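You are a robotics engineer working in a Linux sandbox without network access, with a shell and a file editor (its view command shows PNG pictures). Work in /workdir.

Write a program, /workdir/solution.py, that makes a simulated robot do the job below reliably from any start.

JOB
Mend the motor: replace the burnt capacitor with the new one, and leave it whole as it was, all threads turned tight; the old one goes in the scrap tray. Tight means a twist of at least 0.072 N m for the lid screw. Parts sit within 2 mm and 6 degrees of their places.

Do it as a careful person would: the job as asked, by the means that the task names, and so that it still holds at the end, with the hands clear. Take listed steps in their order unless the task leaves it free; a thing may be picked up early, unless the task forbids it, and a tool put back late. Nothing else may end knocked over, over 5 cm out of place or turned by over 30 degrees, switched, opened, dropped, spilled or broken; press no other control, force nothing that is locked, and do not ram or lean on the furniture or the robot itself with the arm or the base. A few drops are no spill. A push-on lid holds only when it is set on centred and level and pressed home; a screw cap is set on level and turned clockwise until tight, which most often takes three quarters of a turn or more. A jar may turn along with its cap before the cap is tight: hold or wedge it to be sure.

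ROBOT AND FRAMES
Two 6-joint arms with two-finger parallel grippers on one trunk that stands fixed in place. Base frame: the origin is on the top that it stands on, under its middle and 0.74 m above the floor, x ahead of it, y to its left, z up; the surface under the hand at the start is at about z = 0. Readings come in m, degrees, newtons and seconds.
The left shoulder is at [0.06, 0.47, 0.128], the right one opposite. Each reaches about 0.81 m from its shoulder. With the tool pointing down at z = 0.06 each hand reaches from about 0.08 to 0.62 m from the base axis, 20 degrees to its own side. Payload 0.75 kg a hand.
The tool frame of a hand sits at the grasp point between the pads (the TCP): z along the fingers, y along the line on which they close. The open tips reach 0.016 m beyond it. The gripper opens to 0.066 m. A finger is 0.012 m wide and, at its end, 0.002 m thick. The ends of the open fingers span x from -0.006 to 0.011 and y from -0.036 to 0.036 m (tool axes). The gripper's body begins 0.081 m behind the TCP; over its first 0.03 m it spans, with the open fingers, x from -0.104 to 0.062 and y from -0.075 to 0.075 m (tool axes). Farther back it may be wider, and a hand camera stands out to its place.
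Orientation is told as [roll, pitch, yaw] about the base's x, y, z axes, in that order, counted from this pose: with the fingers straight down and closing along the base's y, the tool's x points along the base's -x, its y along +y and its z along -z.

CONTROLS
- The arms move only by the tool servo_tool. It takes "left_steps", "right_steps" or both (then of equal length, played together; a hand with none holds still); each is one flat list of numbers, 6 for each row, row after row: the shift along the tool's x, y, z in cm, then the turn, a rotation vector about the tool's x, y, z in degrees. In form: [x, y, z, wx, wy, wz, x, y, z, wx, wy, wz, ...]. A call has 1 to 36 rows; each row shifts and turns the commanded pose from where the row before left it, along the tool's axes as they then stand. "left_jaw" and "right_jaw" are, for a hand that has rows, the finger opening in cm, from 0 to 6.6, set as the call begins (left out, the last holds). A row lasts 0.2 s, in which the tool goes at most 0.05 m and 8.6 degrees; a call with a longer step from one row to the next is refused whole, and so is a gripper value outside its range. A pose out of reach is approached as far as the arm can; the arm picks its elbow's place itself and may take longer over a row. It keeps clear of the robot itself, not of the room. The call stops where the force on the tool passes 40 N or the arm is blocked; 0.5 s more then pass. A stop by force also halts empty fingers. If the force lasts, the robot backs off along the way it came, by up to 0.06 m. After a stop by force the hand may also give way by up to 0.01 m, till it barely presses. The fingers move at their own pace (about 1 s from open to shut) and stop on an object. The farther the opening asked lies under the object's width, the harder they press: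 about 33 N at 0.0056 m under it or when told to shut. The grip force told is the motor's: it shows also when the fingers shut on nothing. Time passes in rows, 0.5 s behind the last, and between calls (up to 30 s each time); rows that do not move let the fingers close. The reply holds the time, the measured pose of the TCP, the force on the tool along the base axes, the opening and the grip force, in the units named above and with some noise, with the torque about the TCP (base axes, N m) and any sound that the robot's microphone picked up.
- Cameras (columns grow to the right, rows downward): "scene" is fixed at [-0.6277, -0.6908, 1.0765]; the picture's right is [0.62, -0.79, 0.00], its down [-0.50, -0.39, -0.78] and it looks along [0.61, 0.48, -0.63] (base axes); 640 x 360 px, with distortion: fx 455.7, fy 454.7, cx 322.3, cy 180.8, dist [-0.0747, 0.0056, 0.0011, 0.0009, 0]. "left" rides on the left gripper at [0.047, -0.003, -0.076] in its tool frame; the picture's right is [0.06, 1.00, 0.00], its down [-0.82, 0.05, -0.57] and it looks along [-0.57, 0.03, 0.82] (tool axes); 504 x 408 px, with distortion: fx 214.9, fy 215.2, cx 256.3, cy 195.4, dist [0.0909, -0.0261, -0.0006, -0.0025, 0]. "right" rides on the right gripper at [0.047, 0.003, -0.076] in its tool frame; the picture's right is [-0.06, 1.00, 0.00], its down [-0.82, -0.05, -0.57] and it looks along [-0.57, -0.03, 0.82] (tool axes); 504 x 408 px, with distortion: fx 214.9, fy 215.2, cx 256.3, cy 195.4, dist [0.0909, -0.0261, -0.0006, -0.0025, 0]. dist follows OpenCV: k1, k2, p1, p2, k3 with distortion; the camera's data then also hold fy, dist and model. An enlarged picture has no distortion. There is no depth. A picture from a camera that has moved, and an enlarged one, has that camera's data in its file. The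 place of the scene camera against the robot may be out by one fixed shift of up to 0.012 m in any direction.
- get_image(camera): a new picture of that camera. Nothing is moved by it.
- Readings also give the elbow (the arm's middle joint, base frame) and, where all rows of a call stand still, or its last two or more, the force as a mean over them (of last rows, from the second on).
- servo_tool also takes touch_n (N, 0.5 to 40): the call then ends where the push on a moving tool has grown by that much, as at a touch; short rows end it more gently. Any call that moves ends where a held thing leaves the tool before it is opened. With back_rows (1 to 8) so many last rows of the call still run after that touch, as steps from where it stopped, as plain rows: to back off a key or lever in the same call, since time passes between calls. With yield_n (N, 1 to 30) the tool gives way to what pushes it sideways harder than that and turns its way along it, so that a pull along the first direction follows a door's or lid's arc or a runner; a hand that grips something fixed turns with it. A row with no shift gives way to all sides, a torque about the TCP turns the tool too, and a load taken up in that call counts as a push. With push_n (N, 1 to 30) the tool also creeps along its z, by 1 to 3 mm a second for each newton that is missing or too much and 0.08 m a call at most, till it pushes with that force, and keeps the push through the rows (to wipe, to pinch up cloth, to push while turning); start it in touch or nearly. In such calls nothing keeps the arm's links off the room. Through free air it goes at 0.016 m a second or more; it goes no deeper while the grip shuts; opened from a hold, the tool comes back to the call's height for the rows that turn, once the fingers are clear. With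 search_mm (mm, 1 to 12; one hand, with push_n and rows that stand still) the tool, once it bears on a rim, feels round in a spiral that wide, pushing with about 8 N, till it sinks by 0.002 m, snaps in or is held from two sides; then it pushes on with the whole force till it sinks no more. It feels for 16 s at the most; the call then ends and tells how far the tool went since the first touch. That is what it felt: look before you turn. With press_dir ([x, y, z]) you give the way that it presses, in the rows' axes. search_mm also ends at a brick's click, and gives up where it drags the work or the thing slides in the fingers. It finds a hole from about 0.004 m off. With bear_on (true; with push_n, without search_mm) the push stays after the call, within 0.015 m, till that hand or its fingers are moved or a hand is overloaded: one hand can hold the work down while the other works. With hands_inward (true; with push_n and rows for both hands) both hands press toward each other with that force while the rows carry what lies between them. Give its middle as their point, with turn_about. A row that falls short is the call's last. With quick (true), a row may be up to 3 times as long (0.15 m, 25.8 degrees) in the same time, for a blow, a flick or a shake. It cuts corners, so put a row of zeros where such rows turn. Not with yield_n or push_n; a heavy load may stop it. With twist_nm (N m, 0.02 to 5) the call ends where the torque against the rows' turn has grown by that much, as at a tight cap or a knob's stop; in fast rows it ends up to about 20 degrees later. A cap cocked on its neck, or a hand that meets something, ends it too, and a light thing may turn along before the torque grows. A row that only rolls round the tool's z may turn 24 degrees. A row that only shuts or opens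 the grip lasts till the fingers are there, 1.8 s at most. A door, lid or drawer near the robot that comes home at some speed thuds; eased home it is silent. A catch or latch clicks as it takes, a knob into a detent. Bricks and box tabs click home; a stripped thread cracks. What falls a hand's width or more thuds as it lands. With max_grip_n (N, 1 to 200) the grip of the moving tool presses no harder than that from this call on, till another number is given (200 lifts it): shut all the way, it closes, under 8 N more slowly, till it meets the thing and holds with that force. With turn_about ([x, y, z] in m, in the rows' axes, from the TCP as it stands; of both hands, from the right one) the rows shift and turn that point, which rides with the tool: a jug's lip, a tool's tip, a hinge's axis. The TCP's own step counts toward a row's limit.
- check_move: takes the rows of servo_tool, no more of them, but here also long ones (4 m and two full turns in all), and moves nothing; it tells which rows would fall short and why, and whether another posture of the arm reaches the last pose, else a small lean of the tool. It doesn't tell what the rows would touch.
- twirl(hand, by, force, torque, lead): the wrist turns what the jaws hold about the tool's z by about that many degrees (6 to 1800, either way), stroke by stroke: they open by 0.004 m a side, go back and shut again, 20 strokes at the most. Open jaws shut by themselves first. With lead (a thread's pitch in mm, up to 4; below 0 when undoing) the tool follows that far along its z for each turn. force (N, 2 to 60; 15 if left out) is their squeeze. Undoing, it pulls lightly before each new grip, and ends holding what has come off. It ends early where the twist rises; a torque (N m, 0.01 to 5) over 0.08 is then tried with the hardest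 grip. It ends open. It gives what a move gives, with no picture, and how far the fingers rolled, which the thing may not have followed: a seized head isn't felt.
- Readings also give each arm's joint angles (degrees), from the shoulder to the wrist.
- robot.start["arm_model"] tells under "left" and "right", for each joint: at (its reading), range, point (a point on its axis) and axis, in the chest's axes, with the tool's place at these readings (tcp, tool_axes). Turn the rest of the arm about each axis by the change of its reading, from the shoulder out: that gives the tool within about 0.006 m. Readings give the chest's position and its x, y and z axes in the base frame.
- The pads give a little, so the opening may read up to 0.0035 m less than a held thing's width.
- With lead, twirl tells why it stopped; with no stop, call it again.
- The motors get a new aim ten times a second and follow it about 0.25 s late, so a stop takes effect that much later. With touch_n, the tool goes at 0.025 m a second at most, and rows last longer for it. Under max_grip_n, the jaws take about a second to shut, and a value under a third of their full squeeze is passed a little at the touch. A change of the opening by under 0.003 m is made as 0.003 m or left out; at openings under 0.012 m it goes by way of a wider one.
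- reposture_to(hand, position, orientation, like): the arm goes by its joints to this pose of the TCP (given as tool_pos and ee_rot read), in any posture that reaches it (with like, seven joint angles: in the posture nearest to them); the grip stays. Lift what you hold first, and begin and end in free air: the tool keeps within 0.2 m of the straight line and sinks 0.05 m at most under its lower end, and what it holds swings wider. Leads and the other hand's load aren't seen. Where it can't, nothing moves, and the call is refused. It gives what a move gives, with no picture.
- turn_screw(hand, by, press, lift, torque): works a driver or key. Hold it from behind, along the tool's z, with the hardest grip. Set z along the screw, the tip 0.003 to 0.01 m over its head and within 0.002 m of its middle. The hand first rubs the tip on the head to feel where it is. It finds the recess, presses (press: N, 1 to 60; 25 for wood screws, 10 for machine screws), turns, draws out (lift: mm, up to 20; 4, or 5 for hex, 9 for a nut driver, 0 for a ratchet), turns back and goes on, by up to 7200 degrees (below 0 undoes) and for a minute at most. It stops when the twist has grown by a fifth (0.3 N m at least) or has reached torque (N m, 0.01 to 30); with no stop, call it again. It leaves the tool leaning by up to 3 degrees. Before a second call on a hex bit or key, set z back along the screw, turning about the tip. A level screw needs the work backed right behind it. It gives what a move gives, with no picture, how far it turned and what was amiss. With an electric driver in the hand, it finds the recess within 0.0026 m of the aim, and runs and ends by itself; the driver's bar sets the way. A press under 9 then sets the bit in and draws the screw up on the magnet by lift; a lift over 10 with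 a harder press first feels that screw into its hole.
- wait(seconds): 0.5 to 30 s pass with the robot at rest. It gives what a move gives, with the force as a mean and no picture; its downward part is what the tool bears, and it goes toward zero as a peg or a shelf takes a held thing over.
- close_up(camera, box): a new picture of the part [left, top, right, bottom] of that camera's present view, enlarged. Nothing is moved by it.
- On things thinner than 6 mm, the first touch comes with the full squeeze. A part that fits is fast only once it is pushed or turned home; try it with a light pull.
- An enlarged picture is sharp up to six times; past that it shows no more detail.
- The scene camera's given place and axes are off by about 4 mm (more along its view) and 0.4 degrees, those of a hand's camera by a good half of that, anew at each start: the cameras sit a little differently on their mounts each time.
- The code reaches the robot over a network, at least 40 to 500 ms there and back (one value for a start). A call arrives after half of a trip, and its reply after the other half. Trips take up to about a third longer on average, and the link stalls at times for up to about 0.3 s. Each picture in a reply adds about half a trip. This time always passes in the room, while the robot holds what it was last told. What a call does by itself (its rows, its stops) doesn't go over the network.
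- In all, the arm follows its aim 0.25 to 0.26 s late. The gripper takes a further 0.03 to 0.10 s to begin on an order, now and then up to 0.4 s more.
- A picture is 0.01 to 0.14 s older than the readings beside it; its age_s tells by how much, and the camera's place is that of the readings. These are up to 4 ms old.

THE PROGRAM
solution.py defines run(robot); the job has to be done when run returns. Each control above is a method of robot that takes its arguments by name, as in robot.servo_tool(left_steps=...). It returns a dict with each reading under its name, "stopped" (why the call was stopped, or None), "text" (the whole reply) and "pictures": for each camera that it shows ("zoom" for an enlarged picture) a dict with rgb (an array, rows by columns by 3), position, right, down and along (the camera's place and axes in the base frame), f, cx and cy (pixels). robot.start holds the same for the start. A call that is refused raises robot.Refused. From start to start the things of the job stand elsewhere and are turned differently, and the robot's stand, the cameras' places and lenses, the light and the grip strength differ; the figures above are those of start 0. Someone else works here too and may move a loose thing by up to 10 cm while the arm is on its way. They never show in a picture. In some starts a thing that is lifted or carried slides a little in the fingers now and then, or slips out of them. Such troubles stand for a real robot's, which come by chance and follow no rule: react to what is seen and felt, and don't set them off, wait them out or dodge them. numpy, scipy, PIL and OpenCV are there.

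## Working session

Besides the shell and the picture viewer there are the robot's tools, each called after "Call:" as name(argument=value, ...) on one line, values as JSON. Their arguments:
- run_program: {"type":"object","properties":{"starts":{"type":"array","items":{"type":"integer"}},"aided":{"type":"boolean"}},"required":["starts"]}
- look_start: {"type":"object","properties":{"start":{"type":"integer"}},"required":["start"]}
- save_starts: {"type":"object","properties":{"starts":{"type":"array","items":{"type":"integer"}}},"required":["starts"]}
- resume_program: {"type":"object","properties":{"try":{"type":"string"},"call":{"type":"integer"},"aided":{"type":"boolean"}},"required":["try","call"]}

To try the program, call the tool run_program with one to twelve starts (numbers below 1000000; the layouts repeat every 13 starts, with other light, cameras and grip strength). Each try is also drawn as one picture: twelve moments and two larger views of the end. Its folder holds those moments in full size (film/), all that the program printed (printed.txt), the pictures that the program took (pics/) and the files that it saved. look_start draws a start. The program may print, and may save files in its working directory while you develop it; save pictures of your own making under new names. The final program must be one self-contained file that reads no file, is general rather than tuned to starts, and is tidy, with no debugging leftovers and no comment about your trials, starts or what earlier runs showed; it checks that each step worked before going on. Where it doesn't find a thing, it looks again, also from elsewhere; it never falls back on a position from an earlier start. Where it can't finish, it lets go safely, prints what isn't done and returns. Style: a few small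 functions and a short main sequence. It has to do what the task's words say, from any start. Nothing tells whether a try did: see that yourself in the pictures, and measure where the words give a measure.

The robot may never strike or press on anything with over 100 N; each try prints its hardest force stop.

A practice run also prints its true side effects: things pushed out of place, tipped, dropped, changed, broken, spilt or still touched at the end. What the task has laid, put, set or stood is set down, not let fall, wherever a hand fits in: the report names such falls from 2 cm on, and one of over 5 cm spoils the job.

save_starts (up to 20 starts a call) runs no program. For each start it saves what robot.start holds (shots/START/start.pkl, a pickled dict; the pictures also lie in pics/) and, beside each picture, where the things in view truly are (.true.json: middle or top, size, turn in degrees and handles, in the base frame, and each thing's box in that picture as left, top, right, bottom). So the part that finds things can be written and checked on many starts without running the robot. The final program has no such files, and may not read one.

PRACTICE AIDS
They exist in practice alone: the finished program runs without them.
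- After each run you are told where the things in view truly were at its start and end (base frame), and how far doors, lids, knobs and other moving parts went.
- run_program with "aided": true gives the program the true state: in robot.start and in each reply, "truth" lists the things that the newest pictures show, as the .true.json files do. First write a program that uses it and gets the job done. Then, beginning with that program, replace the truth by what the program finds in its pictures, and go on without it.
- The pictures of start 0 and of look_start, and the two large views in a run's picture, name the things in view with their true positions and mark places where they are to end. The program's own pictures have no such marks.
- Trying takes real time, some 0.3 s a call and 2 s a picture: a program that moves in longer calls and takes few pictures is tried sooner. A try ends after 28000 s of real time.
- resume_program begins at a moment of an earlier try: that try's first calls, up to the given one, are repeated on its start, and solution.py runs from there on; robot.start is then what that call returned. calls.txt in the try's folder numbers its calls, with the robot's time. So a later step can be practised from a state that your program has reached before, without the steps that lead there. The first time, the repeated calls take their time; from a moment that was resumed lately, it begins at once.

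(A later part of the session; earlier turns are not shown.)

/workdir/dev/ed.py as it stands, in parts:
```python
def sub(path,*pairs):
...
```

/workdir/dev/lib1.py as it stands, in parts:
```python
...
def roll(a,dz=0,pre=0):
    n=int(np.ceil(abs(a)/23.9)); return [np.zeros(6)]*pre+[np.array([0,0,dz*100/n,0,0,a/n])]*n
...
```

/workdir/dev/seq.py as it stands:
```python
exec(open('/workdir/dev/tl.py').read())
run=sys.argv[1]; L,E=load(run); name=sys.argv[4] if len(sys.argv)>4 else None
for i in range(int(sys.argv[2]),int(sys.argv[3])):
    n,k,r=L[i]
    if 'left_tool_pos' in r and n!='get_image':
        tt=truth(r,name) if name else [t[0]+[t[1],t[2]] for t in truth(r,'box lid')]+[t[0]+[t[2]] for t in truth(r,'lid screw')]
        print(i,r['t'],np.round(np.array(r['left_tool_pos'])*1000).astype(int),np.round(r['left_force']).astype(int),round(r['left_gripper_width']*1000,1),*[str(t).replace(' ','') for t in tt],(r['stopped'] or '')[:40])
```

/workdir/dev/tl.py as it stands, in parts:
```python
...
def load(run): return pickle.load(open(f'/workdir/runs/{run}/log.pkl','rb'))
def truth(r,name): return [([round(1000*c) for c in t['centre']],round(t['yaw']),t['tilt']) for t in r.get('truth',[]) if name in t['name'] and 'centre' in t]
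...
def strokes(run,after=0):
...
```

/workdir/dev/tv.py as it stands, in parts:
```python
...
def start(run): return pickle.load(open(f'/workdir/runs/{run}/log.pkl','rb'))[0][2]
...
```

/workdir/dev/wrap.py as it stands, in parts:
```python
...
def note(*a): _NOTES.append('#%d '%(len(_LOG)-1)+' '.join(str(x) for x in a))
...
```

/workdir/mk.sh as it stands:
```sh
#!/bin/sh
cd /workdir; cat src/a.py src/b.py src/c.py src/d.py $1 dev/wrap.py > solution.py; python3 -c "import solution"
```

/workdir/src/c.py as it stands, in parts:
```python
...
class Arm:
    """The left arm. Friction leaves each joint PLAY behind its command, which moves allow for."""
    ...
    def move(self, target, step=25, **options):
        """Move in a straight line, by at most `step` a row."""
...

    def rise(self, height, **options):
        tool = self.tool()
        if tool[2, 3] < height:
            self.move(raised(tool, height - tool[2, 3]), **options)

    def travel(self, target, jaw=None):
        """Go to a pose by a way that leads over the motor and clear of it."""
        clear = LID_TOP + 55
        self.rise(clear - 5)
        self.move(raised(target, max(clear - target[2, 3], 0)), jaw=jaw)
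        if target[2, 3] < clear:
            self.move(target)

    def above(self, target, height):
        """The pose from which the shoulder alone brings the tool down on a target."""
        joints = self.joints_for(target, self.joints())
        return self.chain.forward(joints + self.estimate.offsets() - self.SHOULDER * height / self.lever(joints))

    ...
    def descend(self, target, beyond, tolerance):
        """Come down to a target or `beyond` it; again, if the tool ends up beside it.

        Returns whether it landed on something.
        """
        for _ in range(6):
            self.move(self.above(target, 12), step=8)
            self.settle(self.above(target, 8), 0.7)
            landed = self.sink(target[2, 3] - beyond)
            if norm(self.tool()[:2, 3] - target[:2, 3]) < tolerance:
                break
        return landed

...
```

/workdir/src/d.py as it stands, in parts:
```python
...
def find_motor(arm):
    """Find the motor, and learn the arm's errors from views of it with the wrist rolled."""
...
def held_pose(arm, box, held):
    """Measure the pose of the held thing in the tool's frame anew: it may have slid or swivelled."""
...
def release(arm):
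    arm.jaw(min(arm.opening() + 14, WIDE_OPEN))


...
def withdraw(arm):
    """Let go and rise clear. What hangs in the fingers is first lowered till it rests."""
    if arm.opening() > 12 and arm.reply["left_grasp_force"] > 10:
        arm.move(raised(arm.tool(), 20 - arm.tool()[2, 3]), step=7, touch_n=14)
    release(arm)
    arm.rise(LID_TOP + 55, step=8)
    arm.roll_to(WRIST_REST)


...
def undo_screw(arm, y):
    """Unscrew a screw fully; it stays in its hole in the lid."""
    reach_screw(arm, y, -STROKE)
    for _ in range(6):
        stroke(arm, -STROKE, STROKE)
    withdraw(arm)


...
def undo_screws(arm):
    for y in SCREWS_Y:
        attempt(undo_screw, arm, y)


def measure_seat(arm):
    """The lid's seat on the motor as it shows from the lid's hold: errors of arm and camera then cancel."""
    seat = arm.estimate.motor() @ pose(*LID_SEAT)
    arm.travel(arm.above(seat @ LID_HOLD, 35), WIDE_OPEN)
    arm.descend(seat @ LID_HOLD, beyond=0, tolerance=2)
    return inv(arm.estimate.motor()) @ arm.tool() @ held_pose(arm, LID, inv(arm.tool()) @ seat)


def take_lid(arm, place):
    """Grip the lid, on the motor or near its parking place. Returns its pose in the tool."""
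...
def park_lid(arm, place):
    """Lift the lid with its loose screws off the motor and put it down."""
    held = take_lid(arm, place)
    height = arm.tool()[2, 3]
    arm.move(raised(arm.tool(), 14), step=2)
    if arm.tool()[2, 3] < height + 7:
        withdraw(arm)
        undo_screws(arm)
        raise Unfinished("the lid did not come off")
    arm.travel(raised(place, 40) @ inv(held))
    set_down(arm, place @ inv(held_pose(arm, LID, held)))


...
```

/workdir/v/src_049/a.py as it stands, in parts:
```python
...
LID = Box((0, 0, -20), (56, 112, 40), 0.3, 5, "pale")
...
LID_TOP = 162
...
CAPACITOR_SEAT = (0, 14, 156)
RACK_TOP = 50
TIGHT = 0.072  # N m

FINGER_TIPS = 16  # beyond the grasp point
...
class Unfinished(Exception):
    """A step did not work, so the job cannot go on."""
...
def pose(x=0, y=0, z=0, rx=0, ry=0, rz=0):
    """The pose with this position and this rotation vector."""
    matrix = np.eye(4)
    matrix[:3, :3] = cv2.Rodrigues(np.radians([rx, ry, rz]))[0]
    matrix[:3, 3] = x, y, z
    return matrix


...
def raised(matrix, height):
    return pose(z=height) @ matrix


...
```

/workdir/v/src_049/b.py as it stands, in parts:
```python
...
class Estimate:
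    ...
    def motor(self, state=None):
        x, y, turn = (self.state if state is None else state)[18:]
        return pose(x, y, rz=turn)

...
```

```bash
cd /workdir; for d in runs/052_*; do echo ${d: -3}; grep "RES\|left the tool" $d/notes.txt | sed 's/RES 3 //; s/0,0,142 | 0,46,152 0,-46,152/OK/g; s/0,1,142 | 0,46,152 0,-46,152/OK/g; s/False//; s/  */ /g' | cut -c1-210; done
```

```text
300
#113 TEXT heard: thud | stopped in row 6 (left hand): the held thing left the tool; the commanded pose is now the measured one
#113 RES a part slipped out of the fingers
#143 RES the lid was not found
#171 RES the lid was not found
#199 RES the lid was not found
#226 RES the lid was not found
#253 RES the lid was not found
#281 RES the lid was not found
#310 RES the lid was not found
307
#137 9 0,1,148 | 0,47,154 -1,-45,155 => 0,0,145t2 | 0,49,155t9 0,-46,152 => OK => 
#202 29 1,0,149 | 1,46,155 1,-46,156 => 1,1,146t1 | 0,46,152 0,-46,154t1 => OK => 
#280 40 0,1,148 | 0,46,155 0,-46,155 => 0,0,146t1 | 0,46,152 0,-46,153t1 => OK => 
#340 17 0,1,149 | 0,46,155 0,-46,156 => 0,1,144t1 | 0,46,152 0,-46,152 => OK => 
#384 7 0,1,149t1 | 0,47,155t1 0,-45,156t1 => 0,1,146 | -2,43,153 -4,-44,153t1 => -3,0,145/-4t1 | 0,46,152 -6,-46,153t2 => 
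#461 38 1,0,149 | 1,46,156 2,-46,156 => 2,0,146 | 2,46,153 3,-46,153 => OK => 
#504 6 0,1,148t1 | 0,47,155t1 0,-45,156t1 => 0,1,145 | 0,46,152 0,-46,152 => OK => 
#572 26 1,1,149 | 1,46,156 1,-46,157 => 0,0,143 | 0,46,152 0,-46,152 => OK => 
401
#193 55 0,1,149 | 0,47,155 0,-44,156 => 0,0,144t2 | 9,46,153t2 0,-46,152 => 0,0,142 | 9,47,148t3 0,-46,152 => 
#247 16 0,0,149t1 | 10,47,155t5 1,-46,156t1 => 0,1,145t3 | 10,49,149t4 6,-45,153t6 => 0,1,144t3 | 10,49,148t4 6,-44,153t4 => 0,2,144/1t2 | 10,50,148t4 7,-43,152t3
#314 26 1,0,149t3 | 11,44,155t4 5,-46,156t3 => -1,0,145t3 | 9,44,151t5 4,-46,153t4 => 0,1,144t3 | 10,45,149t6 6,-44,153t4 => 0,2,144/1t2 | 10,46,148t6 7,-43,152t3
#359 7 0,1,149t1 | 10,41,155t6 5,-45,156t5 => 0,0,146t1 | 10,40,151t6 5,-46,153t5 => 0,2,144/1t3 | 10,41,149t7 7,-44,153t4 => 0,3,144/1t2 | 10,43,148t6 7,-43,152t3
#405 8 0,1,150t1 | 12,37,155t6 5,-45,157t5 => 0,2,145t2 | 12,38,150t7 5,-44,153t5 => 0,2,144/1t3 | 13,39,149t6 7,-43,153t4 => 0,3,144/1t2 | 12,39,149t6 7,-43,152t3
#470 25 0,1,149t1 | 19,35,155t5 5,-45,156t5 => 0,1,145t2 | 20,36,150t6 5,-45,153t6 => 0,2,144t3 | 19,37,149t4 6,-44,153t4 => 0,3,144/1t2 | 19,38,149t4 7,-43,152t3
#535 24 -1,1,148 | 23,41,154t5 4,-45,154t5 => 0,0,145t2 | 23,41,151t4 5,-46,153t5 => 0,2,144t3 | 23,42,149t2 6,-44,153t4 => 0,3,144/1t2 | 23,44,148t2 7,-43,152t3
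#563 TEXT heard: thud | stopped in row 5 (left hand): the held thing left the tool; the commanded pose is now the measured one
#563 RES a part slipped out of the fingers
505
#182 55 -1,2,148 | 0,47,154 -1,-45,155 => 0,1,145 | 0,46,152 -1,-41,153t7 => OK => 
#235 17 0,0,149/1t1 | -1,46,155t1 0,-46,157t1 => 0,0,145/1 | 0,46,152 0,-46,152 => OK => 
#280 7 0,1,150t1 | 0,47,156t1 0,-45,158t1 => 0,0,146t1 | 0,46,152 0,-46,153t1 => OK => 
#349 29 0,1,149t1 | 0,46,156t1 0,-45,157t1 => 0,1,145 | 0,47,152 0,-45,152 => 0,1,142 | 0,47,152 0,-45,152 => 
#432 40 0,0,149t1 | 0,46,155t1 0,-46,156t1 => 0,0,146t1 | 0,46,152 0,-46,153t1 => OK => 
#493 24 0,1,150t1 | 0,47,156t1 0,-45,157t1 => 0,1,144t1 | 0,46,152 0,-46,152 => OK => 
#578 46 0,1,149t1 | 0,46,156t1 0,-46,157t1 => 0,0,145t2 | 0,49,154t7 0,-46,152 => 0,0,144t1 | 0,48,153t6 0,-46,152 => 
#649 32 -1,1,148 | -1,48,155 0,-45,155 => -1,0,146/-1t1 | 1,43,153t3 -5,-52,152 => 0,0,144t2 | 0,42,153t1 -5,-52,149t2 => 
602
#144 19 -1,0,148 | -1,46,155 0,-46,155 => 0,1,144t1 | 0,47,152 0,-46,152 => 0,1,142 | 0,47,152 0,-46,152 => 
#195 10 1,0,149 | 1,46,156 2,-46,156 => 0,0,145 | 0,46,152 0,-46,152 => OK => 
#290 58 0,0,149 | 0,46,155 1,-46,156 => 0,0,145 | 0,46,152 0,-46,152 => OK => 
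#378 48 -1,1,149 | -1,46,156 -1,-46,156 => 0,0,145/1t1 | 0,46,152 0,-46,152 => OK => 
#432 10 0,0,146/1 | 3,40,154t5 7,-49,155t5 => 0,0,145t1 | 3,41,155t6 8,-47,153t2 => 0,0,142 | 4,41,153t3 8,-47,148t3 => 0,0,142 | 4,39,153t1 8,-47,148t4
#484 12 -1,1,147/1 | 3,40,172t2 10,-47,154t5 => -1,1,145/1 | 3,40,170t2 9,-47,151t5 => 0,1,142 | 4,39,167t1 10,-48,148t4 => 0,1,142 | 4,39,167t2 10,-47,148t4
#565 40 0,1,147 | 4,40,179t1 14,-48,153t5 => 0,1,146 | 4,40,178t1 15,-48,152t5 => 0,1,142 | 4,40,174t2 15,-49,148t5 => 0,1,142 | 4,40,174t1 15,-49,148t5
#618 14 -1,1,149 | 4,40,178t2 20,-49,155t5 => 0,1,145t1 | 4,40,174t1 21,-50,151t4 => 0,1,142 | 4,39,171t1 21,-50,148t4 => 0,1,142 | 5,39,171t1 21,-49,148t4
610
#143 17 0,0,150 | 1,45,156 1,-46,157 => 1,0,145 | 0,46,152 0,-46,152 True => OK => 
#189 9 1,0,149 | 1,46,156 1,-46,156 => 1,0,145 | 0,46,152 0,-46,152 => OK => 
#237 9 0,1,149 | 0,47,156 1,-45,156 => 0,0,145 | 0,46,152 0,-46,152 => OK => 
#283 8 1,1,148 | 1,46,155 1,-46,155 => 1,0,145 | 0,46,152 0,-46,152 => OK => 
#341 20 0,0,149 | 1,46,156 1,-47,156 => 1,0,145 | 0,46,152 4,-49,153t5 => 0,0,142 | 0,46,152 4,-49,150t8 => 
#386 8 0,1,149 | 0,46,156 3,-48,156 => 0,0,146 | 0,47,152 2,-49,153t1 => 0,0,142 | 0,47,152 0,-46,152 => 
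#438 13 0,1,148 | 0,47,155 0,-45,155 => 0,1,145 | 0,46,152 0,-46,152 => OK => 
#492 11 0,1,148 | 0,46,155 0,-46,156 => 0,1,146 | 0,47,152 0,-49,154t4 => 0,0,142 | 0,47,152 0,-46,152 => 
```

```bash
cd /workdir; python3 dev/seq.py 052_start300 108 122 | cut -c1-200; grep -n "stopped\|stops so" runs/052_start300/notes.txt | head -5 | cut -c1-200;  python3 dev/seq.py 052_start401 559 566 | cut -c1-200; python3 - <<'E'
exec(open('/workdir/dev/tl.py').read())
L,E=load('052_start300')
prev=None
for i,(n,k,r) in enumerate(L):
    t=truth(r,'returned motor')
    if t and t!=prev: print(i,t,np.round(np.array(r['left_tool_pos'])*1000) if 'left_tool_pos' in r else ''); prev=t
E
```

```text
109 191.7 [154 106 147] [0 0 0] 54.9 [140,100,142,-90,0] [140,146,152,0] [140,54,152,0] 
111 193.6 [154 106 160] [ 0  1 -3] 55.0 [140,100,144,-90,0] [140,146,152,0] [140,54,152,0] 
112 194.7 [153 109 171] [ 0 -4  1] 55.1 [139,103,147,-90,0] [139,149,154,0] [140,57,154,0] stopped in row 2 (left hand): the force 
113 197.1 [251  48 206] [-1  4 -2] 0.0 [372,93,28,-103,90] [308,146,3,85] [280,85,3,85] stopped in row 6 (left hand): the held t
114 198.1 [252  48 204] [ 2 -4  3] 14.0 [372,93,28,-103,90] [308,146,3,85] [280,85,3,85] 
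115 199.2 [251  48 212] [-2  5 -2] 14.0 [372,93,28,-103,90] [308,146,3,85] [280,85,3,85] 
116 200.1 [251  48 213] [-3  6 -2] 14.0 [372,93,28,-103,90] [308,146,3,85] [280,85,3,85] 
117 201.9 [155 134 228] [ 1 -4  2] 65.7 [372,93,28,-103,90] [308,146,3,85] [280,85,3,85] 
118 203.1 [154 135 227] [ 2 -5  1] 65.7 [372,93,28,-103,90] [308,146,3,85] [280,85,3,85] 
120 204.3 [152 118 215] [-1  4 -2] 65.7 [372,93,28,-103,90] [308,146,3,85] [280,85,3,85] 
121 205.4 [152 116 214] [ 0  5 -1] 65.7 [372,93,28,-103,90] [308,146,3,85] [280,85,3,85] 
52:#112    TEXT stopped in row 2 (left hand): the force on the tool passed its limit at 40 N (the readings are from after the stop); the commanded pose is now the measured one
53:#113    TEXT heard: thud | stopped in row 6 (left hand): the held thing left the tool; the commanded pose is now the measured one
559 782.3 [141  96 152] [ 1 -1  0] 55.0 [140,102,145,-89,3] [163,144,149,3] [147,57,153,6] 
561 784.8 [141  97 165] [-1  0 -4] 55.0 [140,103,158,-89,2] [163,145,162,3] [146,58,166,6] 
562 786.1 [141  98 213] [ 0  1 -4] 55.0 [140,105,206,-89,2] [163,147,210,3] [146,59,214,6] 
563 789.0 [242  37 216] [ 1 -2  1] 0.0 [248,43,20,-87,0] [269,86,26,4] [257,-2,26,2] stopped in row 5 (left hand): the held t
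564 790.3 [241  37 216] [ 0  1 -1] 14.0 [248,43,20,-87,0] [269,86,26,4] [257,-2,26,2] 
565 791.4 [241  38 216] [-1  4 -2] 14.0 [248,43,20,-87,0] [269,86,26,4] [257,-2,26,2] 
0 [([140, 92, 72], -90, 0)] [276. 315. 365.]
113 [([140, 93, 77], -92, 4)] [251.  48. 206.]
```

View /workdir/runs/052_start300/film.png

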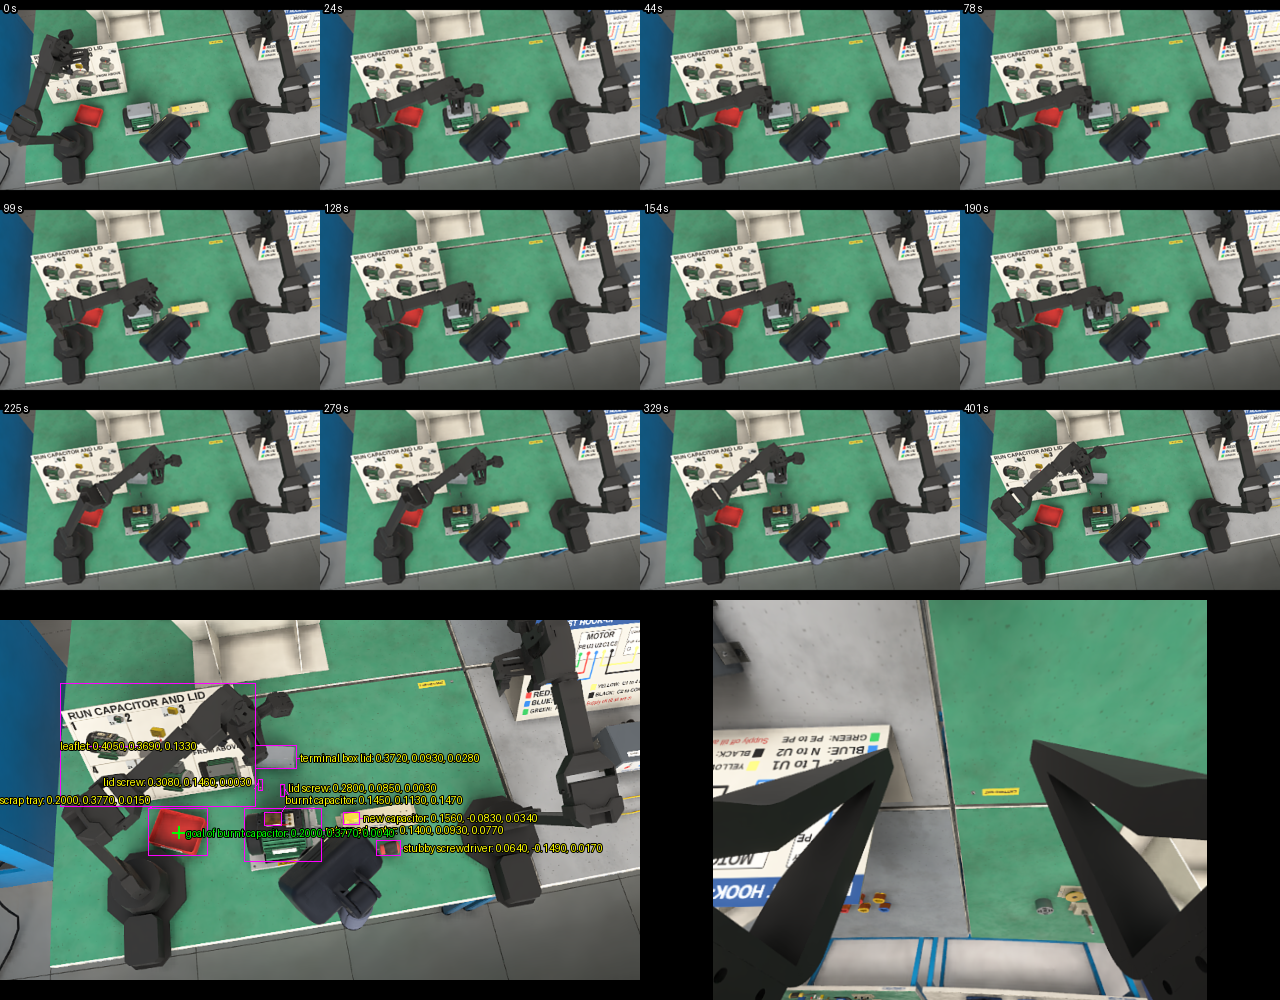

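```bash
cd /workdir; python3 - <<'E'
exec(open('/workdir/dev/tl.py').read())
strokes('052_start300'); strokes('042_start300')
L,E=load('052_start300')
for i in (107,109,111,112):
    r=L[i][2]; print(i,{k:v for k,v in L[i][1].items() if k!='left_steps'},len(L[i][1].get('left_steps',[]))//6,r['t'],r['left_tool_pos'],r['left_force'],r['left_ft_torque'],r['left_gripper_width'],r['left_grasp_force'],truth(r,'box lid'),truth(r,'lid screw'),truth(r,'returned'))
print(L[112][2]['text'][:400])
# lift of lid in all runs
import re
o=[]
for d in sorted(sum([glob.glob('runs/%s_*'%a) for a in ('042','046','049','050','051','052')],[])):
    L,E=load(d[5:])
    for i in range(60,len(L)-1):
        r=L[i][2]
        if L[i][0]=='servo_tool' and r['left_grasp_force']>10 and r['left_gripper_width']>.05 and truth(r,'box lid'):
            p=[x[2] for x in L[:i] if 'left_tool_pos' in x[2]][-1]; dz=1000*(r['left_tool_pos'][2]-p['left_tool_pos'][2])
            if dz>5 and truth(p,'box lid'):
                dl=truth(r,'box lid')[0][0][2]-truth(p,'box lid')[0][0][2]
                if abs(dl-dz)>2.5: print(d[5:],i,round(dz),dl,truth(p,'box lid')[0][0][2],r['left_force'])
E
```

```text
   #34 A: F-308(-142/150,+0.5,w7.9) F-308(165/150,+1.5,w7.9) F-306(112/151,+1.7,w7.8) F-307(59/152,+2.2,w7.8) F-307(4/152,+2.0,w7.8) F-307(-51/152,+2.0,w7.8)
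   #61 B: F-309(-141/150,+0.4,w7.8) F-307(167/150,+0.4,w7.9) F-306(113/151,+0.9,w7.8) F-306(58/152,+1.5,w7.8) F-306(2/152,+1.6,w7.8) F-307(-47/152,+0.9,w7.8)
   #33 A: F-307(-143/150,+0.6,w7.9) F-306(164/150,+0.8,w7.9) F-307(110/151,+1.0,w7.8) F-307(58/152,+1.6,w7.8) F-307(6/152,+1.6,w7.8) F-307(-45/152,+0.9,w7.8)
   #60 B: F-307(-142/150,+0.2,w7.7) F-307(166/150,+0.6,w7.9) F-307(114/151,+1.3,w7.8) F-306(59/152,+1.6,w7.8) F-306(5/152,+1.8,w7.8) F-306(-47/152,+1.1,w7.8)
   #261 A: F106*(-168/152,-0.1,w7.8) F162*(29/152,+0.0,w7.7) F182*(-151/151,-0.1,w7.9) F307(-96/151,-0.1,w7.9) F197*(70/150,+0.0,w7.8) F168*(-99/150,-0.1,w7.9) F308(-45/149,-0.1,w7.9) F36*(-67/149,-0.1,w7.9) F3*(-57/149,-0.1,w7.9) s4(-56/149,-0.1,w7.8) s3(-60/149,+0.0,w7.7) s3(-63/149,-0.1,w7.8)
   #356 B: F221*(94/152,+0.1,w7.8) F180*(-86/151,+0.0,w7.8) F218*(57/151,+0.2,w7.8) F238*(-180/150,+0.1,w7.8) F211*(-30/150,+0.0,w7.8) F208*(123/149,-0.1,w7.8) F175*(-43/149,+0.0,w7.7) F10*(-41/149,+0.1,w7.8) s3(-42/149,+0.1,w7.7) s3(-45/149,+0.1,w7.8) s3(-48/149,+0.0,w7.7)
107 {'seconds': 0.5} 0 190.3 [0.1536, 0.1063, 0.1469] [-0.1, -1.2, 0.1] [0.06, 0.0, 0.02] 0.0549 32.5 [([140, 100, 142], -90, 0)] [([140, 146, 152], -49, 0), ([140, 54, 152], -47, 0)] [([140, 92, 72], -90, 0)]
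109 {'seconds': 0.5} 0 191.7 [0.1535, 0.1062, 0.1469] [0.2, 0.0, -0.2] [0.06, -0.01, -0.01] 0.0549 32.8 [([140, 100, 142], -90, 0)] [([140, 146, 152], -49, 0), ([140, 54, 152], -47, 0)] [([140, 92, 72], -90, 0)]
111 {} 5 193.6 [0.1537, 0.1059, 0.1603] [0.0, 0.6, -2.8] [-0.11, -0.01, 0.0] 0.055 32.9 [([140, 100, 144], -90, 0)] [([140, 146, 152], -49, 0), ([140, 54, 152], -47, 0)] [([140, 92, 72], -90, 0)]
112 {} 2 194.7 [0.1529, 0.1088, 0.171] [0.1, -3.6, 0.9] [0.05, 0.03, -0.01] 0.0551 33.0 [([139, 103, 147], -90, 0)] [([139, 149, 154], -49, 0), ([140, 57, 154], -86, 0)] [([140, 92, 72], -90, 0)]
t: 194.7
left_tool_pos: [0.1529, 0.1088, 0.171]
left_ee_rot: [2.5, 6.0, -91.3]
left_force: [0.1, -3.6, 0.9]
left_ft_torque: [0.05, 0.03, -0.01]
left_gripper_width: 0.0551
left_grasp_force: 33.0
left_joint angles: [77.6, 6.9, 0.0, 92.6, -3.8, 85.8, -13.4]
left_elbow: [0.08, 0.3769, 0.4192]
right_tool_pos: [0.2998, -0.4693, 0.3263]
right_ee_rot: [-0.1, 0.6, -0.1]
right_force: [-0.1, -0.5, -0.1]
righ
042_start303 130 8 -8 202 [-2.0, 5.2, -2.6]
042_start303 250 187 177 24 [-4.0, 6.8, -3.4]
046_start407 106 9 -6 203 [-3.3, 6.0, -2.6]
046_start407 110 146 133 59 [-3.9, 8.2, -3.7]
049_start511 111 10 -5 204 [-3.2, 6.5, -2.8]
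049_start511 115 141 136 59 [-1.7, 2.7, -1.4]
049_start511 244 180 170 27 [-2.5, 3.8, -2.7]
051_start600 251 185 182 22 [-4.7, 8.9, -4.3]
051_start602 126 10 -4 204 [-1.7, 4.5, -2.3]
051_start608 155 9 12 196 [0.1, 0.8, 0.2]
052_start300 111 13 2 142 [0.0, 0.6, -2.8]
052_start300 112 11 3 144 [0.1, -3.6, 0.9]
052_start401 387 9 6 201 [1.6, -5.6, 1.5]
```

```bash
cd /workdir; for r in 505 602 401; do grep " settle \| sink \| descend " runs/052_start$r/notes.txt | grep "w5[45]" | sed -n '1,14p' | cut -c1-90; echo; done
```

```text
#124 settle (2)  t205 [  0.6   1.7 165.1] [-0.9 -0.4  0.3] F[0.2, 1.0, -0.8] w54.9
#127 sink (3) False t208 [  0.3   1.9 158.4] [ 0.3 -0.2  0.3] F[-0.9, 0.2, -0.4] w54.9
#137 settle (9)  t220 [  0.5   0.4 168.3] [-1.5 -0.8  0. ] F[0.7, -4.1, -1.1] w54.9
#142 sink (5) False t224 [  0.3  -0.6 157.6] [ 0.1 -0.3 -0. ] F[-0.3, -0.2, -1.0] w54.9
#145 settle (2)  t227 [ -0.2   1.3 168.5] [-1.4 -0.5 -0. ] F[-0.2, -2.0, -2.3] w54.9
#149 sink (4) False t231 [ -0.1   0.5 157. ] [ 0.3 -0.1 -0. ] F[-0.2, -0.3, -0.4] w54.9
#154 settle (4)  t236 [  0.3   2.2 167. ] [-0.7 -0.5 -0. ] F[-0.9, 2.7, 0.0] w54.9
#159 sink (5) False t240 [  1.8   0.6 157.8] [ 0.5 -0.5 -0. ] F[-0.9, 1.8, -1.9] w54.9
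#163 settle (3)  t244 [  0.2   1.8 163.8] [-0.5 -0.4  0.1] F[-1.2, 2.4, -1.2] w54.9
#166 sink (3) False t247 [  0.1   0.3 158.4] [ 0.  -0.3  0.1] F[0.0, 0.0, -1.4] w54.9
#171 settle (4)  t252 [ -0.2   2.7 165.3] [-0.4 -0.5 -0.1] F[1.5, 1.9, -0.4] w54.9
#176 sink (5) False t257 [ -0.5   2.1 156.2] [ 0.9 -0.2 -0.1] F[-0.4, 0.4, -2.0] w54.9
#176 descend (55) False t257 [ -0.5   2.1 156.2] [ 0.9 -0.2 -0.1] F[-0.4, 0.4, -2.0] w54.9
#180 sink (4) False t260 [ -0.    1.5 154. ] [ 1.1 -0.2 -0.2] F[-0.2, -3.5, -1.9] w54.9

#120 settle (2)  t247 [ -0.1   0.3 166.8] [-1.7 -0.3  0.7] F[0.5, 1.8, -0.3] w54.8
#124 sink (4) False t252 [  0.4   0.1 155.5] [ 0.2 -0.1  0.7] F[0.6, 0.3, -1.3] w55.1
#126 settle (1)  t254 [  0.6  -0.5 168. ] [-1.4 -0.5  0.5] F[0.7, -3.6, -1.7] w55.1
#130 sink (4) False t259 [  1.3  -1.5 157.1] [-0.1 -0.3  0.5] F[-0.1, 1.2, -2.2] w55.1
#132 settle (1)  t262 [  0.3  -0.1 168.2] [-1.5 -0.5  0.6] F[1.4, -4.6, -1.7] w55.1
#136 sink (4) False t266 [ -0.3  -0.7 156. ] [ 0.  -0.1  0.5] F[1.4, -2.4, -1.8] w55.1
#136 descend (19) False t266 [ -0.3  -0.7 156. ] [ 0.  -0.1  0.5] F[1.4, -2.4, -1.8] w55.1
#142 sink (6) False t273 [  0.2  -0.7 151.9] [ 0.7 -0.1  0.6] F[0.4, -0.1, -2.3] w55.1
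#184 settle (4)  t331 [ -0.2   1.3 162.7] [-0.7 -0.6 -0.3] F[-0.9, 5.5, -1.5] w54.8
#189 sink (5) False t337 [  0.9   0.8 156.3] [ 0.4 -0.5 -0.1] F[-0.9, 3.1, -2.6] w54.8
#189 descend (10) False t337 [  0.9   0.8 156.3] [ 0.4 -0.5 -0.1] F[-0.9, 3.1, -2.6] w54.8
#193 sink (4) False t342 [  0.8   0.1 152.4] [ 0.9 -0.4 -0.1] F[-0.6, 6.1, -3.1] w54.8
#231 settle (3)  t392 [ -0.4   3.1 164.8] [-0.7 -0.5  0.8] F[-1.2, 4.0, -1.2] w55.1
#237 sink (6) False t400 [  0.    1.8 155.2] [ 0.7 -0.2  0.8] F[0.1, 2.0, -0.4] w55.1

#134 settle (2)  t253 [ -0.    0.9 161.8] [-0.9 -0.5  0.2] F[-0.2, 2.5, -2.1] w54.8
#139 sink (5) False t258 [ -0.8   0.2 153.8] [ 0.4 -0.4  0.3] F[-0.4, 3.1, -2.8] w54.8
#143 settle (3)  t264 [  0.5  -0.1 163.2] [-1.3 -0.7  0.3] F[-0.8, 1.0, 0.3] w54.8
#147 sink (4) False t268 [  0.3  -0.9 154.3] [-0.1 -0.4  0.3] F[-0.3, 1.5, -1.0] w54.8
#154 settle (6)  t278 [  0.2   1.9 164.1] [-0.9 -0.7  0.4] F[-0.4, 0.5, -3.6] w54.8
#158 sink (4) False t282 [ -0.3   0.4 154.6] [ 0.3 -0.3  0.4] F[0.0, 1.7, -1.6] w54.8
#170 settle (11)  t300 [  0.    0.7 163.7] [-1.3 -0.9 -0. ] F[0.9, -2.9, -1.8] w54.8
#175 sink (5) False t305 [ -0.3  -0.4 153.1] [ 0.2 -0.3 -0. ] F[-0.4, 1.0, -1.0] w54.8
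#181 settle (5)  t313 [  0.5   0.8 161.8] [-0.8 -0.6  0.1] F[0.2, 1.5, -1.0] w54.8
#186 sink (5) False t319 [  0.4   0.5 154.8] [ 0.4 -0.6  0.2] F[-0.1, 0.3, -2.1] w54.8
#186 descend (55) False t319 [  0.4   0.5 154.8] [ 0.4 -0.6  0.2] F[-0.1, 0.3, -2.1] w54.8
#191 sink (5) False t324 [  0.5  -1.1 150.5] [ 1.  -0.5 -0. ] F[0.0, 0.7, -2.1] w54.8
#235 settle (10)  t381 [  0.5   1.5 166.5] [-2.  -0.9  0. ] F[0.1, -2.3, -1.9] w54.8
#240 sink (5) False t387 [  0.7   0.2 156.3] [-0.7 -0.5 -0. ] F[-0.2, -0.4, 1.1] w54.8
```

```bash
cd /workdir; python3 - <<'E'
import sys; sys.path.insert(0,'dev')
from ed import sub
sub('src/c.py',
('''        for _ in range(6):
            self.move(self.above(target, 12), step=8)''','''        for limit in np.linspace(tolerance, tolerance + 0.7, 8):
            self.move(self.above(target, 12), step=8)'''),
('target[:2, 3]) < tolerance:','target[:2, 3]) < limit:'),
(('    def rise(self','    def above('),'''    def rise(self, height, **options):
        tool = self.tool()
        if tool[2, 3] < height:
            self.move(raised(tool, height - tool[2, 3]), **options)

    def travel(self, target, jaw=None):
        """Go to a pose by a way that leads over the motor and clear of it."""
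        ends = self.tool(), target
        way = [raised(end, CLEAR - end[2, 3]) for end in ends if end[2, 3] < CLEAR - 5] + [target]
        for waypoint in way:
            self.move(waypoint, jaw=jaw)
            if self.reply["stopped"]:
                raise Unfinished("the hand was stopped on its way")

'''))
sub('src/a.py',('RACK_TOP = 50\n','RACK_TOP = 50\nCLEAR = 220  # the height of the tool at which what it carries passes over the motor\n'))
sub('src/d.py',('arm.rise(LID_TOP + 55, step=8)','arm.rise(CLEAR, step=8)'),
('''    arm.move(raised(arm.tool(), 14), step=2)
    if arm.tool()[2, 3] < height + 7:''','''    arm.move(raised(arm.tool(), 14), step=2)
    if arm.tool()[2, 3] < height + 7:'''))
E
grep -n "travel(.*WIDE_OPEN" src/d.py | cut -c1-120
cat > dev/e.py <<'E'

def tr(arm,name):
    y0=round(arm.estimate.state[19]/50)*50
    return ' '.join('%d,%d,%d'%tuple(np.round(np.array(t['centre'])*1000-[140,y0,0]))+(('/%d'%(t['yaw']+90) if 'box' in name and abs(t['yaw']+90)>.5 else '')+('t%d'%t['tilt'] if t['tilt'] else '')) for t in arm.reply.get('truth',[]) if name in t['name'] and 'centre' in t)
def both(arm): return tr(arm,'box lid')+' | '+tr(arm,'lid screw')
def dev_run(robot):
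    arm=Arm(robot); find_motor(arm); undo_screws(arm); place=arm.estimate.motor()@pose(145,-90,40); lid_seat=measure_seat(arm)
    for h in np.roll((13,10,7)*4,int(abs(robot.start['left_joint angles'][0]*10))%3):
      try:
        held=take_lid(arm,place); seat=arm.estimate.motor()@lid_seat
        arm.move(raised(arm.tool(),24),step=3); arm.move(pose(0,0,40)@seat@inv(held)); arm.move(pose(30,-20,50)@seat@inv(held))
        arm.move(raised(seat,35)@inv(held))
        s=[t['centre'] for t in arm.reply['truth'] if t['name']=='lid screw']; l=[t['centre'] for t in arm.reply['truth'] if 'box lid' in t['name']][0]
        if len(s)<2 or any(abs(c[0]-l[0])>.0035 or abs(abs(c[1]-l[1])-.046)>.0035 or c[2]-l[2]>.01 for c in s): note('RES FATAL',both(arm)); return
        target=raised(seat,h)@inv(held_pose(arm,LID,held)); n=len(_LOG)
        arm.descend(target,beyond=0,tolerance=0.7); a=both(arm); n=len(_LOG)-n
        release(arm); c=both(arm); arm.rise(200); arm.reply=robot.wait(seconds=2); note('RES',h,n,a,' => ',c,' => ',both(arm) if both(arm)!=c else '')
      except Unfinished as e: note('RES',e); withdraw(arm)
E
./mk.sh dev/e.py
```

```text
44:        arm.travel(arm.at_motor(*view), WIDE_OPEN)
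70:    arm.travel(arm.at_motor(90, -70, 260), WIDE_OPEN)
84:    arm.travel(arm.above(place @ hold, 35), WIDE_OPEN)
137:    arm.travel(arm.at_motor(0, y, LID_TOP + 45), WIDE_OPEN)
211:    arm.travel(arm.above(seat @ LID_HOLD, 35), WIDE_OPEN)
```

Call:
run_program(starts=[700,701,702,703,704,705,706,707,708,709,710,711], aided=true)

```text
start 700: the program ran to its end; ended at 458 s after 364 calls; force stops 0; side effects: cr lid is still touched; picture: runs/053_start700/film.png
truly, at the start (base frame, m): terminal box lid middle [0.14, 0.1, 0.142], turned -90.0 degrees; new capacitor middle [0.156, -0.083, 0.034], turned -90.0 degrees; scrap top [0.252, 0.365, 0.004], turned -83.0 degrees; leaflet middle [0.471, 0.328, 0.133], turned -88.0 degrees; scrap tray middle [0.252, 0.365, 0.015], turned -83.0 degrees; returned motor middle [0.14, 0.092, 0.072], turned -90.0 degrees
truly, at the end (base frame, m): terminal box lid middle [0.142, 0.099, 0.158], turned -89.0 degrees; new capacitor middle [0.156, -0.083, 0.034], turned -90.0 degrees; lid screw middle [0.142, 0.142, 0.173], turned -55.0 degrees; lid screw middle [0.144, 0.052, 0.157], turned -51.0 degrees; returned motor middle [0.14, 0.093, 0.072], turned -90.0 degrees; stubby screwdriver middle [0.043, -0.111, 0.017], turned 110.0 degrees; scrap tray middle [0.252, 0.365, 0.015], turned -83.0 degrees; leaflet middle [0.471, 0.328, 0.133], turned -88.0 degrees

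start 701: the program ran to its end; ended at 376 s after 283 calls; force stops 0; side effects: cr lid is still touched; picture: runs/053_start701/film.png
truly, at the start (base frame, m): terminal box lid middle [0.14, 0.1, 0.142], turned -90.0 degrees; new capacitor middle [0.156, -0.083, 0.034], turned -90.0 degrees; scrap top [0.069, 0.292, 0.004], turned -97.0 degrees; leaflet middle [0.363, 0.442, 0.133], turned -91.0 degrees; returned motor middle [0.14, 0.092, 0.072], turned -90.0 degrees; scrap tray middle [0.069, 0.292, 0.015], turned -97.0 degrees
truly, at the end (base frame, m): terminal box lid middle [0.142, 0.098, 0.179], turned -90.0 degrees; new capacitor middle [0.156, -0.083, 0.034], turned -90.0 degrees; lid screw middle [0.143, 0.144, 0.183], turned -59.0 degrees; lid screw middle [0.142, 0.053, 0.188], turned -48.0 degrees; burnt capacitor middle [0.14, 0.114, 0.14], turned -90.0 degrees; scrap top [0.069, 0.292, 0.004], turned -97.0 degrees; returned motor middle [0.14, 0.092, 0.072], turned -90.0 degrees; scrap tray middle [0.069, 0.292, 0.015], turned -97.0 degrees; stubby screwdriver middle [0.033, -0.117, 0.017], turned 49.0 degrees; leaflet middle [0.363, 0.442, 0.133], turned -91.0 degrees

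start 702: the program ran to its end; ended at 676 s after 627 calls; force stops 0; side effects: none; picture: runs/053_start702/film.png
truly, at the start (base frame, m): terminal box lid middle [0.14, 0.05, 0.142], turned -90.0 degrees; new capacitor middle [0.156, -0.133, 0.034], turned -90.0 degrees; scrap top [0.147, 0.255, 0.004], turned -58.0 degrees; leaflet middle [0.39, 0.266, 0.133], turned -102.0 degrees; scrap tray middle [0.147, 0.255, 0.015], turned -58.0 degrees; returned motor middle [0.14, 0.042, 0.072], turned -90.0 degrees
truly, at the end (base frame, m): terminal box lid middle [0.14, 0.051, 0.142], turned -90.0 degrees; lid screw middle [0.14, 0.097, 0.152], turned -112.0 degrees; lid screw middle [0.14, 0.005, 0.152], turned 180.0 degrees; scrap top [0.147, 0.255, 0.004], turned -58.0 degrees; returned motor middle [0.14, 0.043, 0.072], turned -90.0 degrees; stubby screwdriver middle [0.062, -0.128, 0.017], turned 71.0 degrees; scrap tray middle [0.147, 0.255, 0.015], turned -58.0 degrees; leaflet middle [0.39, 0.266, 0.133], turned -102.0 degrees

start 703: the program ran to its end; ended at 240 s after 115 calls; force stops 0; side effects: cr lid is still touched; picture: runs/053_start703/film.png
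truly, at the start (base frame, m): terminal box lid middle [0.14, 0.1, 0.142], turned -90.0 degrees; new capacitor middle [0.156, -0.083, 0.034], turned -90.0 degrees; scrap top [0.2, 0.377, 0.004], turned -113.0 degrees; leaflet middle [0.405, 0.369, 0.133], turned -90.0 degrees; scrap tray middle [0.2, 0.377, 0.015], turned -113.0 degrees; returned motor middle [0.14, 0.092, 0.072], turned -90.0 degrees
truly, at the end (base frame, m): terminal box lid middle [0.141, 0.099, 0.159], turned -88.0 degrees; lid screw middle [0.141, 0.143, 0.172], turned -44.0 degrees; lid screw middle [0.143, 0.052, 0.159], turned -44.0 degrees; scrap top [0.2, 0.377, 0.004], turned -113.0 degrees; returned motor middle [0.14, 0.092, 0.072], turned -90.0 degrees; stubby screwdriver middle [0.064, -0.149, 0.017], turned 89.0 degrees; scrap tray middle [0.2, 0.377, 0.015], turned -113.0 degrees; leaflet middle [0.405, 0.369, 0.133], turned -90.0 degrees

start 704: the program ran to its end; ended at 358 s after 247 calls; force stops 0; side effects: cr lid is still touched; picture: runs/053_start704/film.png
truly, at the start (base frame, m): terminal box lid middle [0.14, 0.1, 0.142], turned -90.0 degrees; new capacitor middle [0.156, -0.083, 0.034], turned -90.0 degrees; scrap top [0.09, 0.293, 0.004], turned -81.0 degrees; leaflet middle [0.378, 0.391, 0.133], turned -103.0 degrees; scrap tray middle [0.09, 0.293, 0.015], turned -81.0 degrees
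truly, at the end (base frame, m): terminal box lid middle [0.141, 0.097, 0.158], turned -90.0 degrees; new capacitor middle [0.156, -0.083, 0.034], turned -90.0 degrees; lid screw middle [0.141, 0.14, 0.175], turned -22.0 degrees; lid screw middle [0.142, 0.05, 0.155], turned 12.0 degrees; scrap top [0.09, 0.293, 0.004], turned -81.0 degrees; returned motor middle [0.14, 0.092, 0.072], turned -90.0 degrees; scrap tray middle [0.09, 0.293, 0.015], turned -81.0 degrees; stubby screwdriver middle [0.011, -0.123, 0.017], turned 67.0 degrees; leaflet middle [0.378, 0.391, 0.133], turned -103.0 degrees

start 705: the program ran to its end; ended at 1135 s after 832 calls; force stops 0; side effects: none; picture: runs/053_start705/film.png
truly, at the start (base frame, m): terminal box lid middle [0.14, 0.1, 0.142], turned -90.0 degrees; new capacitor middle [0.156, -0.083, 0.034], turned -90.0 degrees; scrap top [0.273, 0.29, 0.004], turned -59.0 degrees; leaflet middle [0.469, 0.287, 0.133], turned -89.0 degrees; scrap tray middle [0.273, 0.29, 0.015], turned -59.0 degrees
truly, at the end (base frame, m): terminal box lid middle [0.14, 0.1, 0.142], turned -90.0 degrees; new capacitor middle [0.156, -0.083, 0.034], turned -90.0 degrees; lid screw middle [0.14, 0.146, 0.152], turned 1.0 degrees; lid screw middle [0.14, 0.054, 0.152], turned -6.0 degrees; returned motor middle [0.14, 0.092, 0.072], turned -90.0 degrees; scrap tray middle [0.273, 0.29, 0.015], turned -59.0 degrees; stubby screwdriver middle [-0.044, -0.109, 0.017], turned 71.0 degrees; leaflet middle [0.469, 0.287, 0.133], turned -89.0 degrees

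start 706: the program ran to its end; ended at 831 s after 761 calls; force stops 0; side effects: none; picture: runs/053_start706/film.png
truly, at the start (base frame, m): terminal box lid middle [0.14, 0.05, 0.142], turned -90.0 degrees; new capacitor middle [0.156, -0.133, 0.034], turned -90.0 degrees; scrap top [0.12, 0.258, 0.004], turned -49.0 degrees; leaflet middle [0.429, 0.317, 0.133], turned -76.0 degrees; scrap tray middle [0.12, 0.258, 0.015], turned -49.0 degrees; returned motor middle [0.14, 0.042, 0.072], turned -90.0 degrees
truly, at the end (base frame, m): terminal box lid middle [0.14, 0.05, 0.142], turned -90.0 degrees; new capacitor middle [0.156, -0.133, 0.034], turned -90.0 degrees; lid screw middle [0.14, 0.096, 0.152], turned -134.0 degrees; lid screw middle [0.14, 0.004, 0.152], turned -32.0 degrees; returned motor middle [0.14, 0.042, 0.072], turned -90.0 degrees; stubby screwdriver middle [0.058, -0.123, 0.017], turned 85.0 degrees; scrap tray middle [0.12, 0.258, 0.015], turned -49.0 degrees; leaflet middle [0.429, 0.317, 0.133], turned -76.0 degrees

start 707: the program ran to its end; ended at 253 s after 174 calls; force stops 0; side effects: cr lid is still touched; picture: runs/053_start707/film.png
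truly, at the start (base frame, m): terminal box lid middle [0.14, 0.1, 0.142], turned -90.0 degrees; new capacitor middle [0.156, -0.083, 0.034], turned -90.0 degrees; scrap top [0.037, 0.287, 0.004], turned -117.0 degrees; leaflet middle [0.334, 0.425, 0.133], turned -88.0 degrees; scrap tray middle [0.037, 0.287, 0.015], turned -117.0 degrees; returned motor middle [0.14, 0.092, 0.072], turned -90.0 degrees
truly, at the end (base frame, m): terminal box lid middle [0.14, 0.098, 0.177], turned -90.0 degrees; new capacitor middle [0.156, -0.083, 0.034], turned -90.0 degrees; lid screw middle [0.14, 0.145, 0.188], turned 131.0 degrees; lid screw middle [0.14, 0.051, 0.183], turned -173.0 degrees; scrap top [0.037, 0.287, 0.004], turned -117.0 degrees; returned motor middle [0.14, 0.092, 0.072], turned -90.0 degrees; scrap tray middle [0.037, 0.287, 0.015], turned -117.0 degrees; stubby screwdriver middle [-0.041, -0.114, 0.017], turned 88.0 degrees; leaflet middle [0.334, 0.425, 0.133], turned -88.0 degrees

start 708: the program ran to its end; ended at 410 s after 279 calls; force stops 0; side effects: cr lid is still touched; picture: runs/053_start708/film.png
truly, at the start (base frame, m): terminal box lid middle [0.14, 0.1, 0.142], turned -90.0 degrees; new capacitor middle [0.156, -0.083, 0.034], turned -90.0 degrees; scrap top [0.194, 0.303, 0.004], turned -80.0 degrees; leaflet middle [0.417, 0.333, 0.133], turned -94.0 degrees; scrap tray middle [0.194, 0.303, 0.015], turned -80.0 degrees; returned motor middle [0.14, 0.092, 0.072], turned -90.0 degrees
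truly, at the end (base frame, m): terminal box lid middle [0.142, 0.099, 0.176], turned -90.0 degrees; new capacitor middle [0.156, -0.083, 0.034], turned -90.0 degrees; lid screw middle [0.147, 0.145, 0.185], turned -161.0 degrees; lid screw middle [0.143, 0.054, 0.183], turned 12.0 degrees; scrap top [0.194, 0.303, 0.004], turned -80.0 degrees; returned motor middle [0.14, 0.092, 0.072], turned -90.0 degrees; scrap tray middle [0.194, 0.303, 0.015], turned -80.0 degrees; stubby screwdriver middle [0.031, -0.157, 0.017], turned 110.0 degrees; leaflet middle [0.417, 0.333, 0.133], turned -94.0 degrees

start 709: the program ran to its end; ended at 957 s after 769 calls; force stops 0; side effects: none; picture: runs/053_start709/film.png
truly, at the start (base frame, m): terminal box lid middle [0.14, 0.1, 0.142], turned -90.0 degrees; new capacitor middle [0.156, -0.083, 0.034], turned -90.0 degrees; scrap top [0.209, 0.351, 0.004], turned -100.0 degrees; leaflet middle [0.436, 0.286, 0.133], turned -82.0 degrees; scrap tray middle [0.209, 0.351, 0.015], turned -100.0 degrees; returned motor middle [0.14, 0.092, 0.072], turned -90.0 degrees
truly, at the end (base frame, m): terminal box lid middle [0.14, 0.1, 0.142], turned -90.0 degrees; new capacitor middle [0.156, -0.083, 0.034], turned -90.0 degrees; lid screw middle [0.14, 0.147, 0.152], turned -17.0 degrees; lid screw middle [0.14, 0.055, 0.152], turned -68.0 degrees; scrap top [0.209, 0.351, 0.004], turned -100.0 degrees; returned motor middle [0.14, 0.093, 0.072], turned -90.0 degrees; stubby screwdriver middle [0.05, -0.101, 0.017], turned 84.0 degrees; scrap tray middle [0.209, 0.351, 0.015], turned -100.0 degrees; leaflet middle [0.436, 0.286, 0.133], turned -82.0 degrees

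start 710: the program ran to its end; ended at 925 s after 744 calls; force stops 0; side effects: none; picture: runs/053_start710/film.png
truly, at the start (base frame, m): terminal box lid middle [0.14, 0.1, 0.142], turned -90.0 degrees; new capacitor middle [0.156, -0.083, 0.034], turned -90.0 degrees; scrap top [0.176, 0.309, 0.004], turned -87.0 degrees; leaflet middle [0.364, 0.444, 0.133], turned -94.0 degrees; scrap tray middle [0.176, 0.309, 0.015], turned -87.0 degrees; returned motor middle [0.14, 0.092, 0.072], turned -90.0 degrees
truly, at the end (base frame, m): terminal box lid middle [0.14, 0.101, 0.142], turned -90.0 degrees; new capacitor middle [0.156, -0.083, 0.034], turned -90.0 degrees; lid screw middle [0.14, 0.146, 0.152], turned 161.0 degrees; lid screw middle [0.14, 0.054, 0.152], turned 6.0 degrees; scrap top [0.176, 0.309, 0.004], turned -87.0 degrees; returned motor middle [0.14, 0.092, 0.072], turned -90.0 degrees; scrap tray middle [0.176, 0.309, 0.015], turned -87.0 degrees; stubby screwdriver middle [-0.021, -0.127, 0.017], turned 93.0 degrees; leaflet middle [0.364, 0.444, 0.133], turned -94.0 degrees

start 711: the program ran to its end; ended at 1018 s after 849 calls; force stops 0; side effects: none; picture: runs/053_start711/film.png
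truly, at the start (base frame, m): terminal box lid middle [0.14, 0.1, 0.142], turned -90.0 degrees; new capacitor middle [0.156, -0.083, 0.034], turned -90.0 degrees; scrap top [0.261, 0.341, 0.004], turned -82.0 degrees; leaflet middle [0.461, 0.28, 0.133], turned -84.0 degrees; scrap tray middle [0.261, 0.341, 0.015], turned -82.0 degrees; returned motor middle [0.14, 0.092, 0.072], turned -90.0 degrees
truly, at the end (base frame, m): terminal box lid middle [0.14, 0.1, 0.142], turned -90.0 degrees; new capacitor middle [0.156, -0.083, 0.034], turned -90.0 degrees; lid screw middle [0.14, 0.146, 0.152], turned 134.0 degrees; lid screw middle [0.14, 0.054, 0.152], turned -153.0 degrees; returned motor middle [0.14, 0.092, 0.072], turned -90.0 degrees; scrap tray middle [0.261, 0.341, 0.015], turned -82.0 degrees; stubby screwdriver middle [-0.027, -0.136, 0.017], turned 91.0 degrees; leaflet middle [0.461, 0.28, 0.133], turned -84.0 degrees
```

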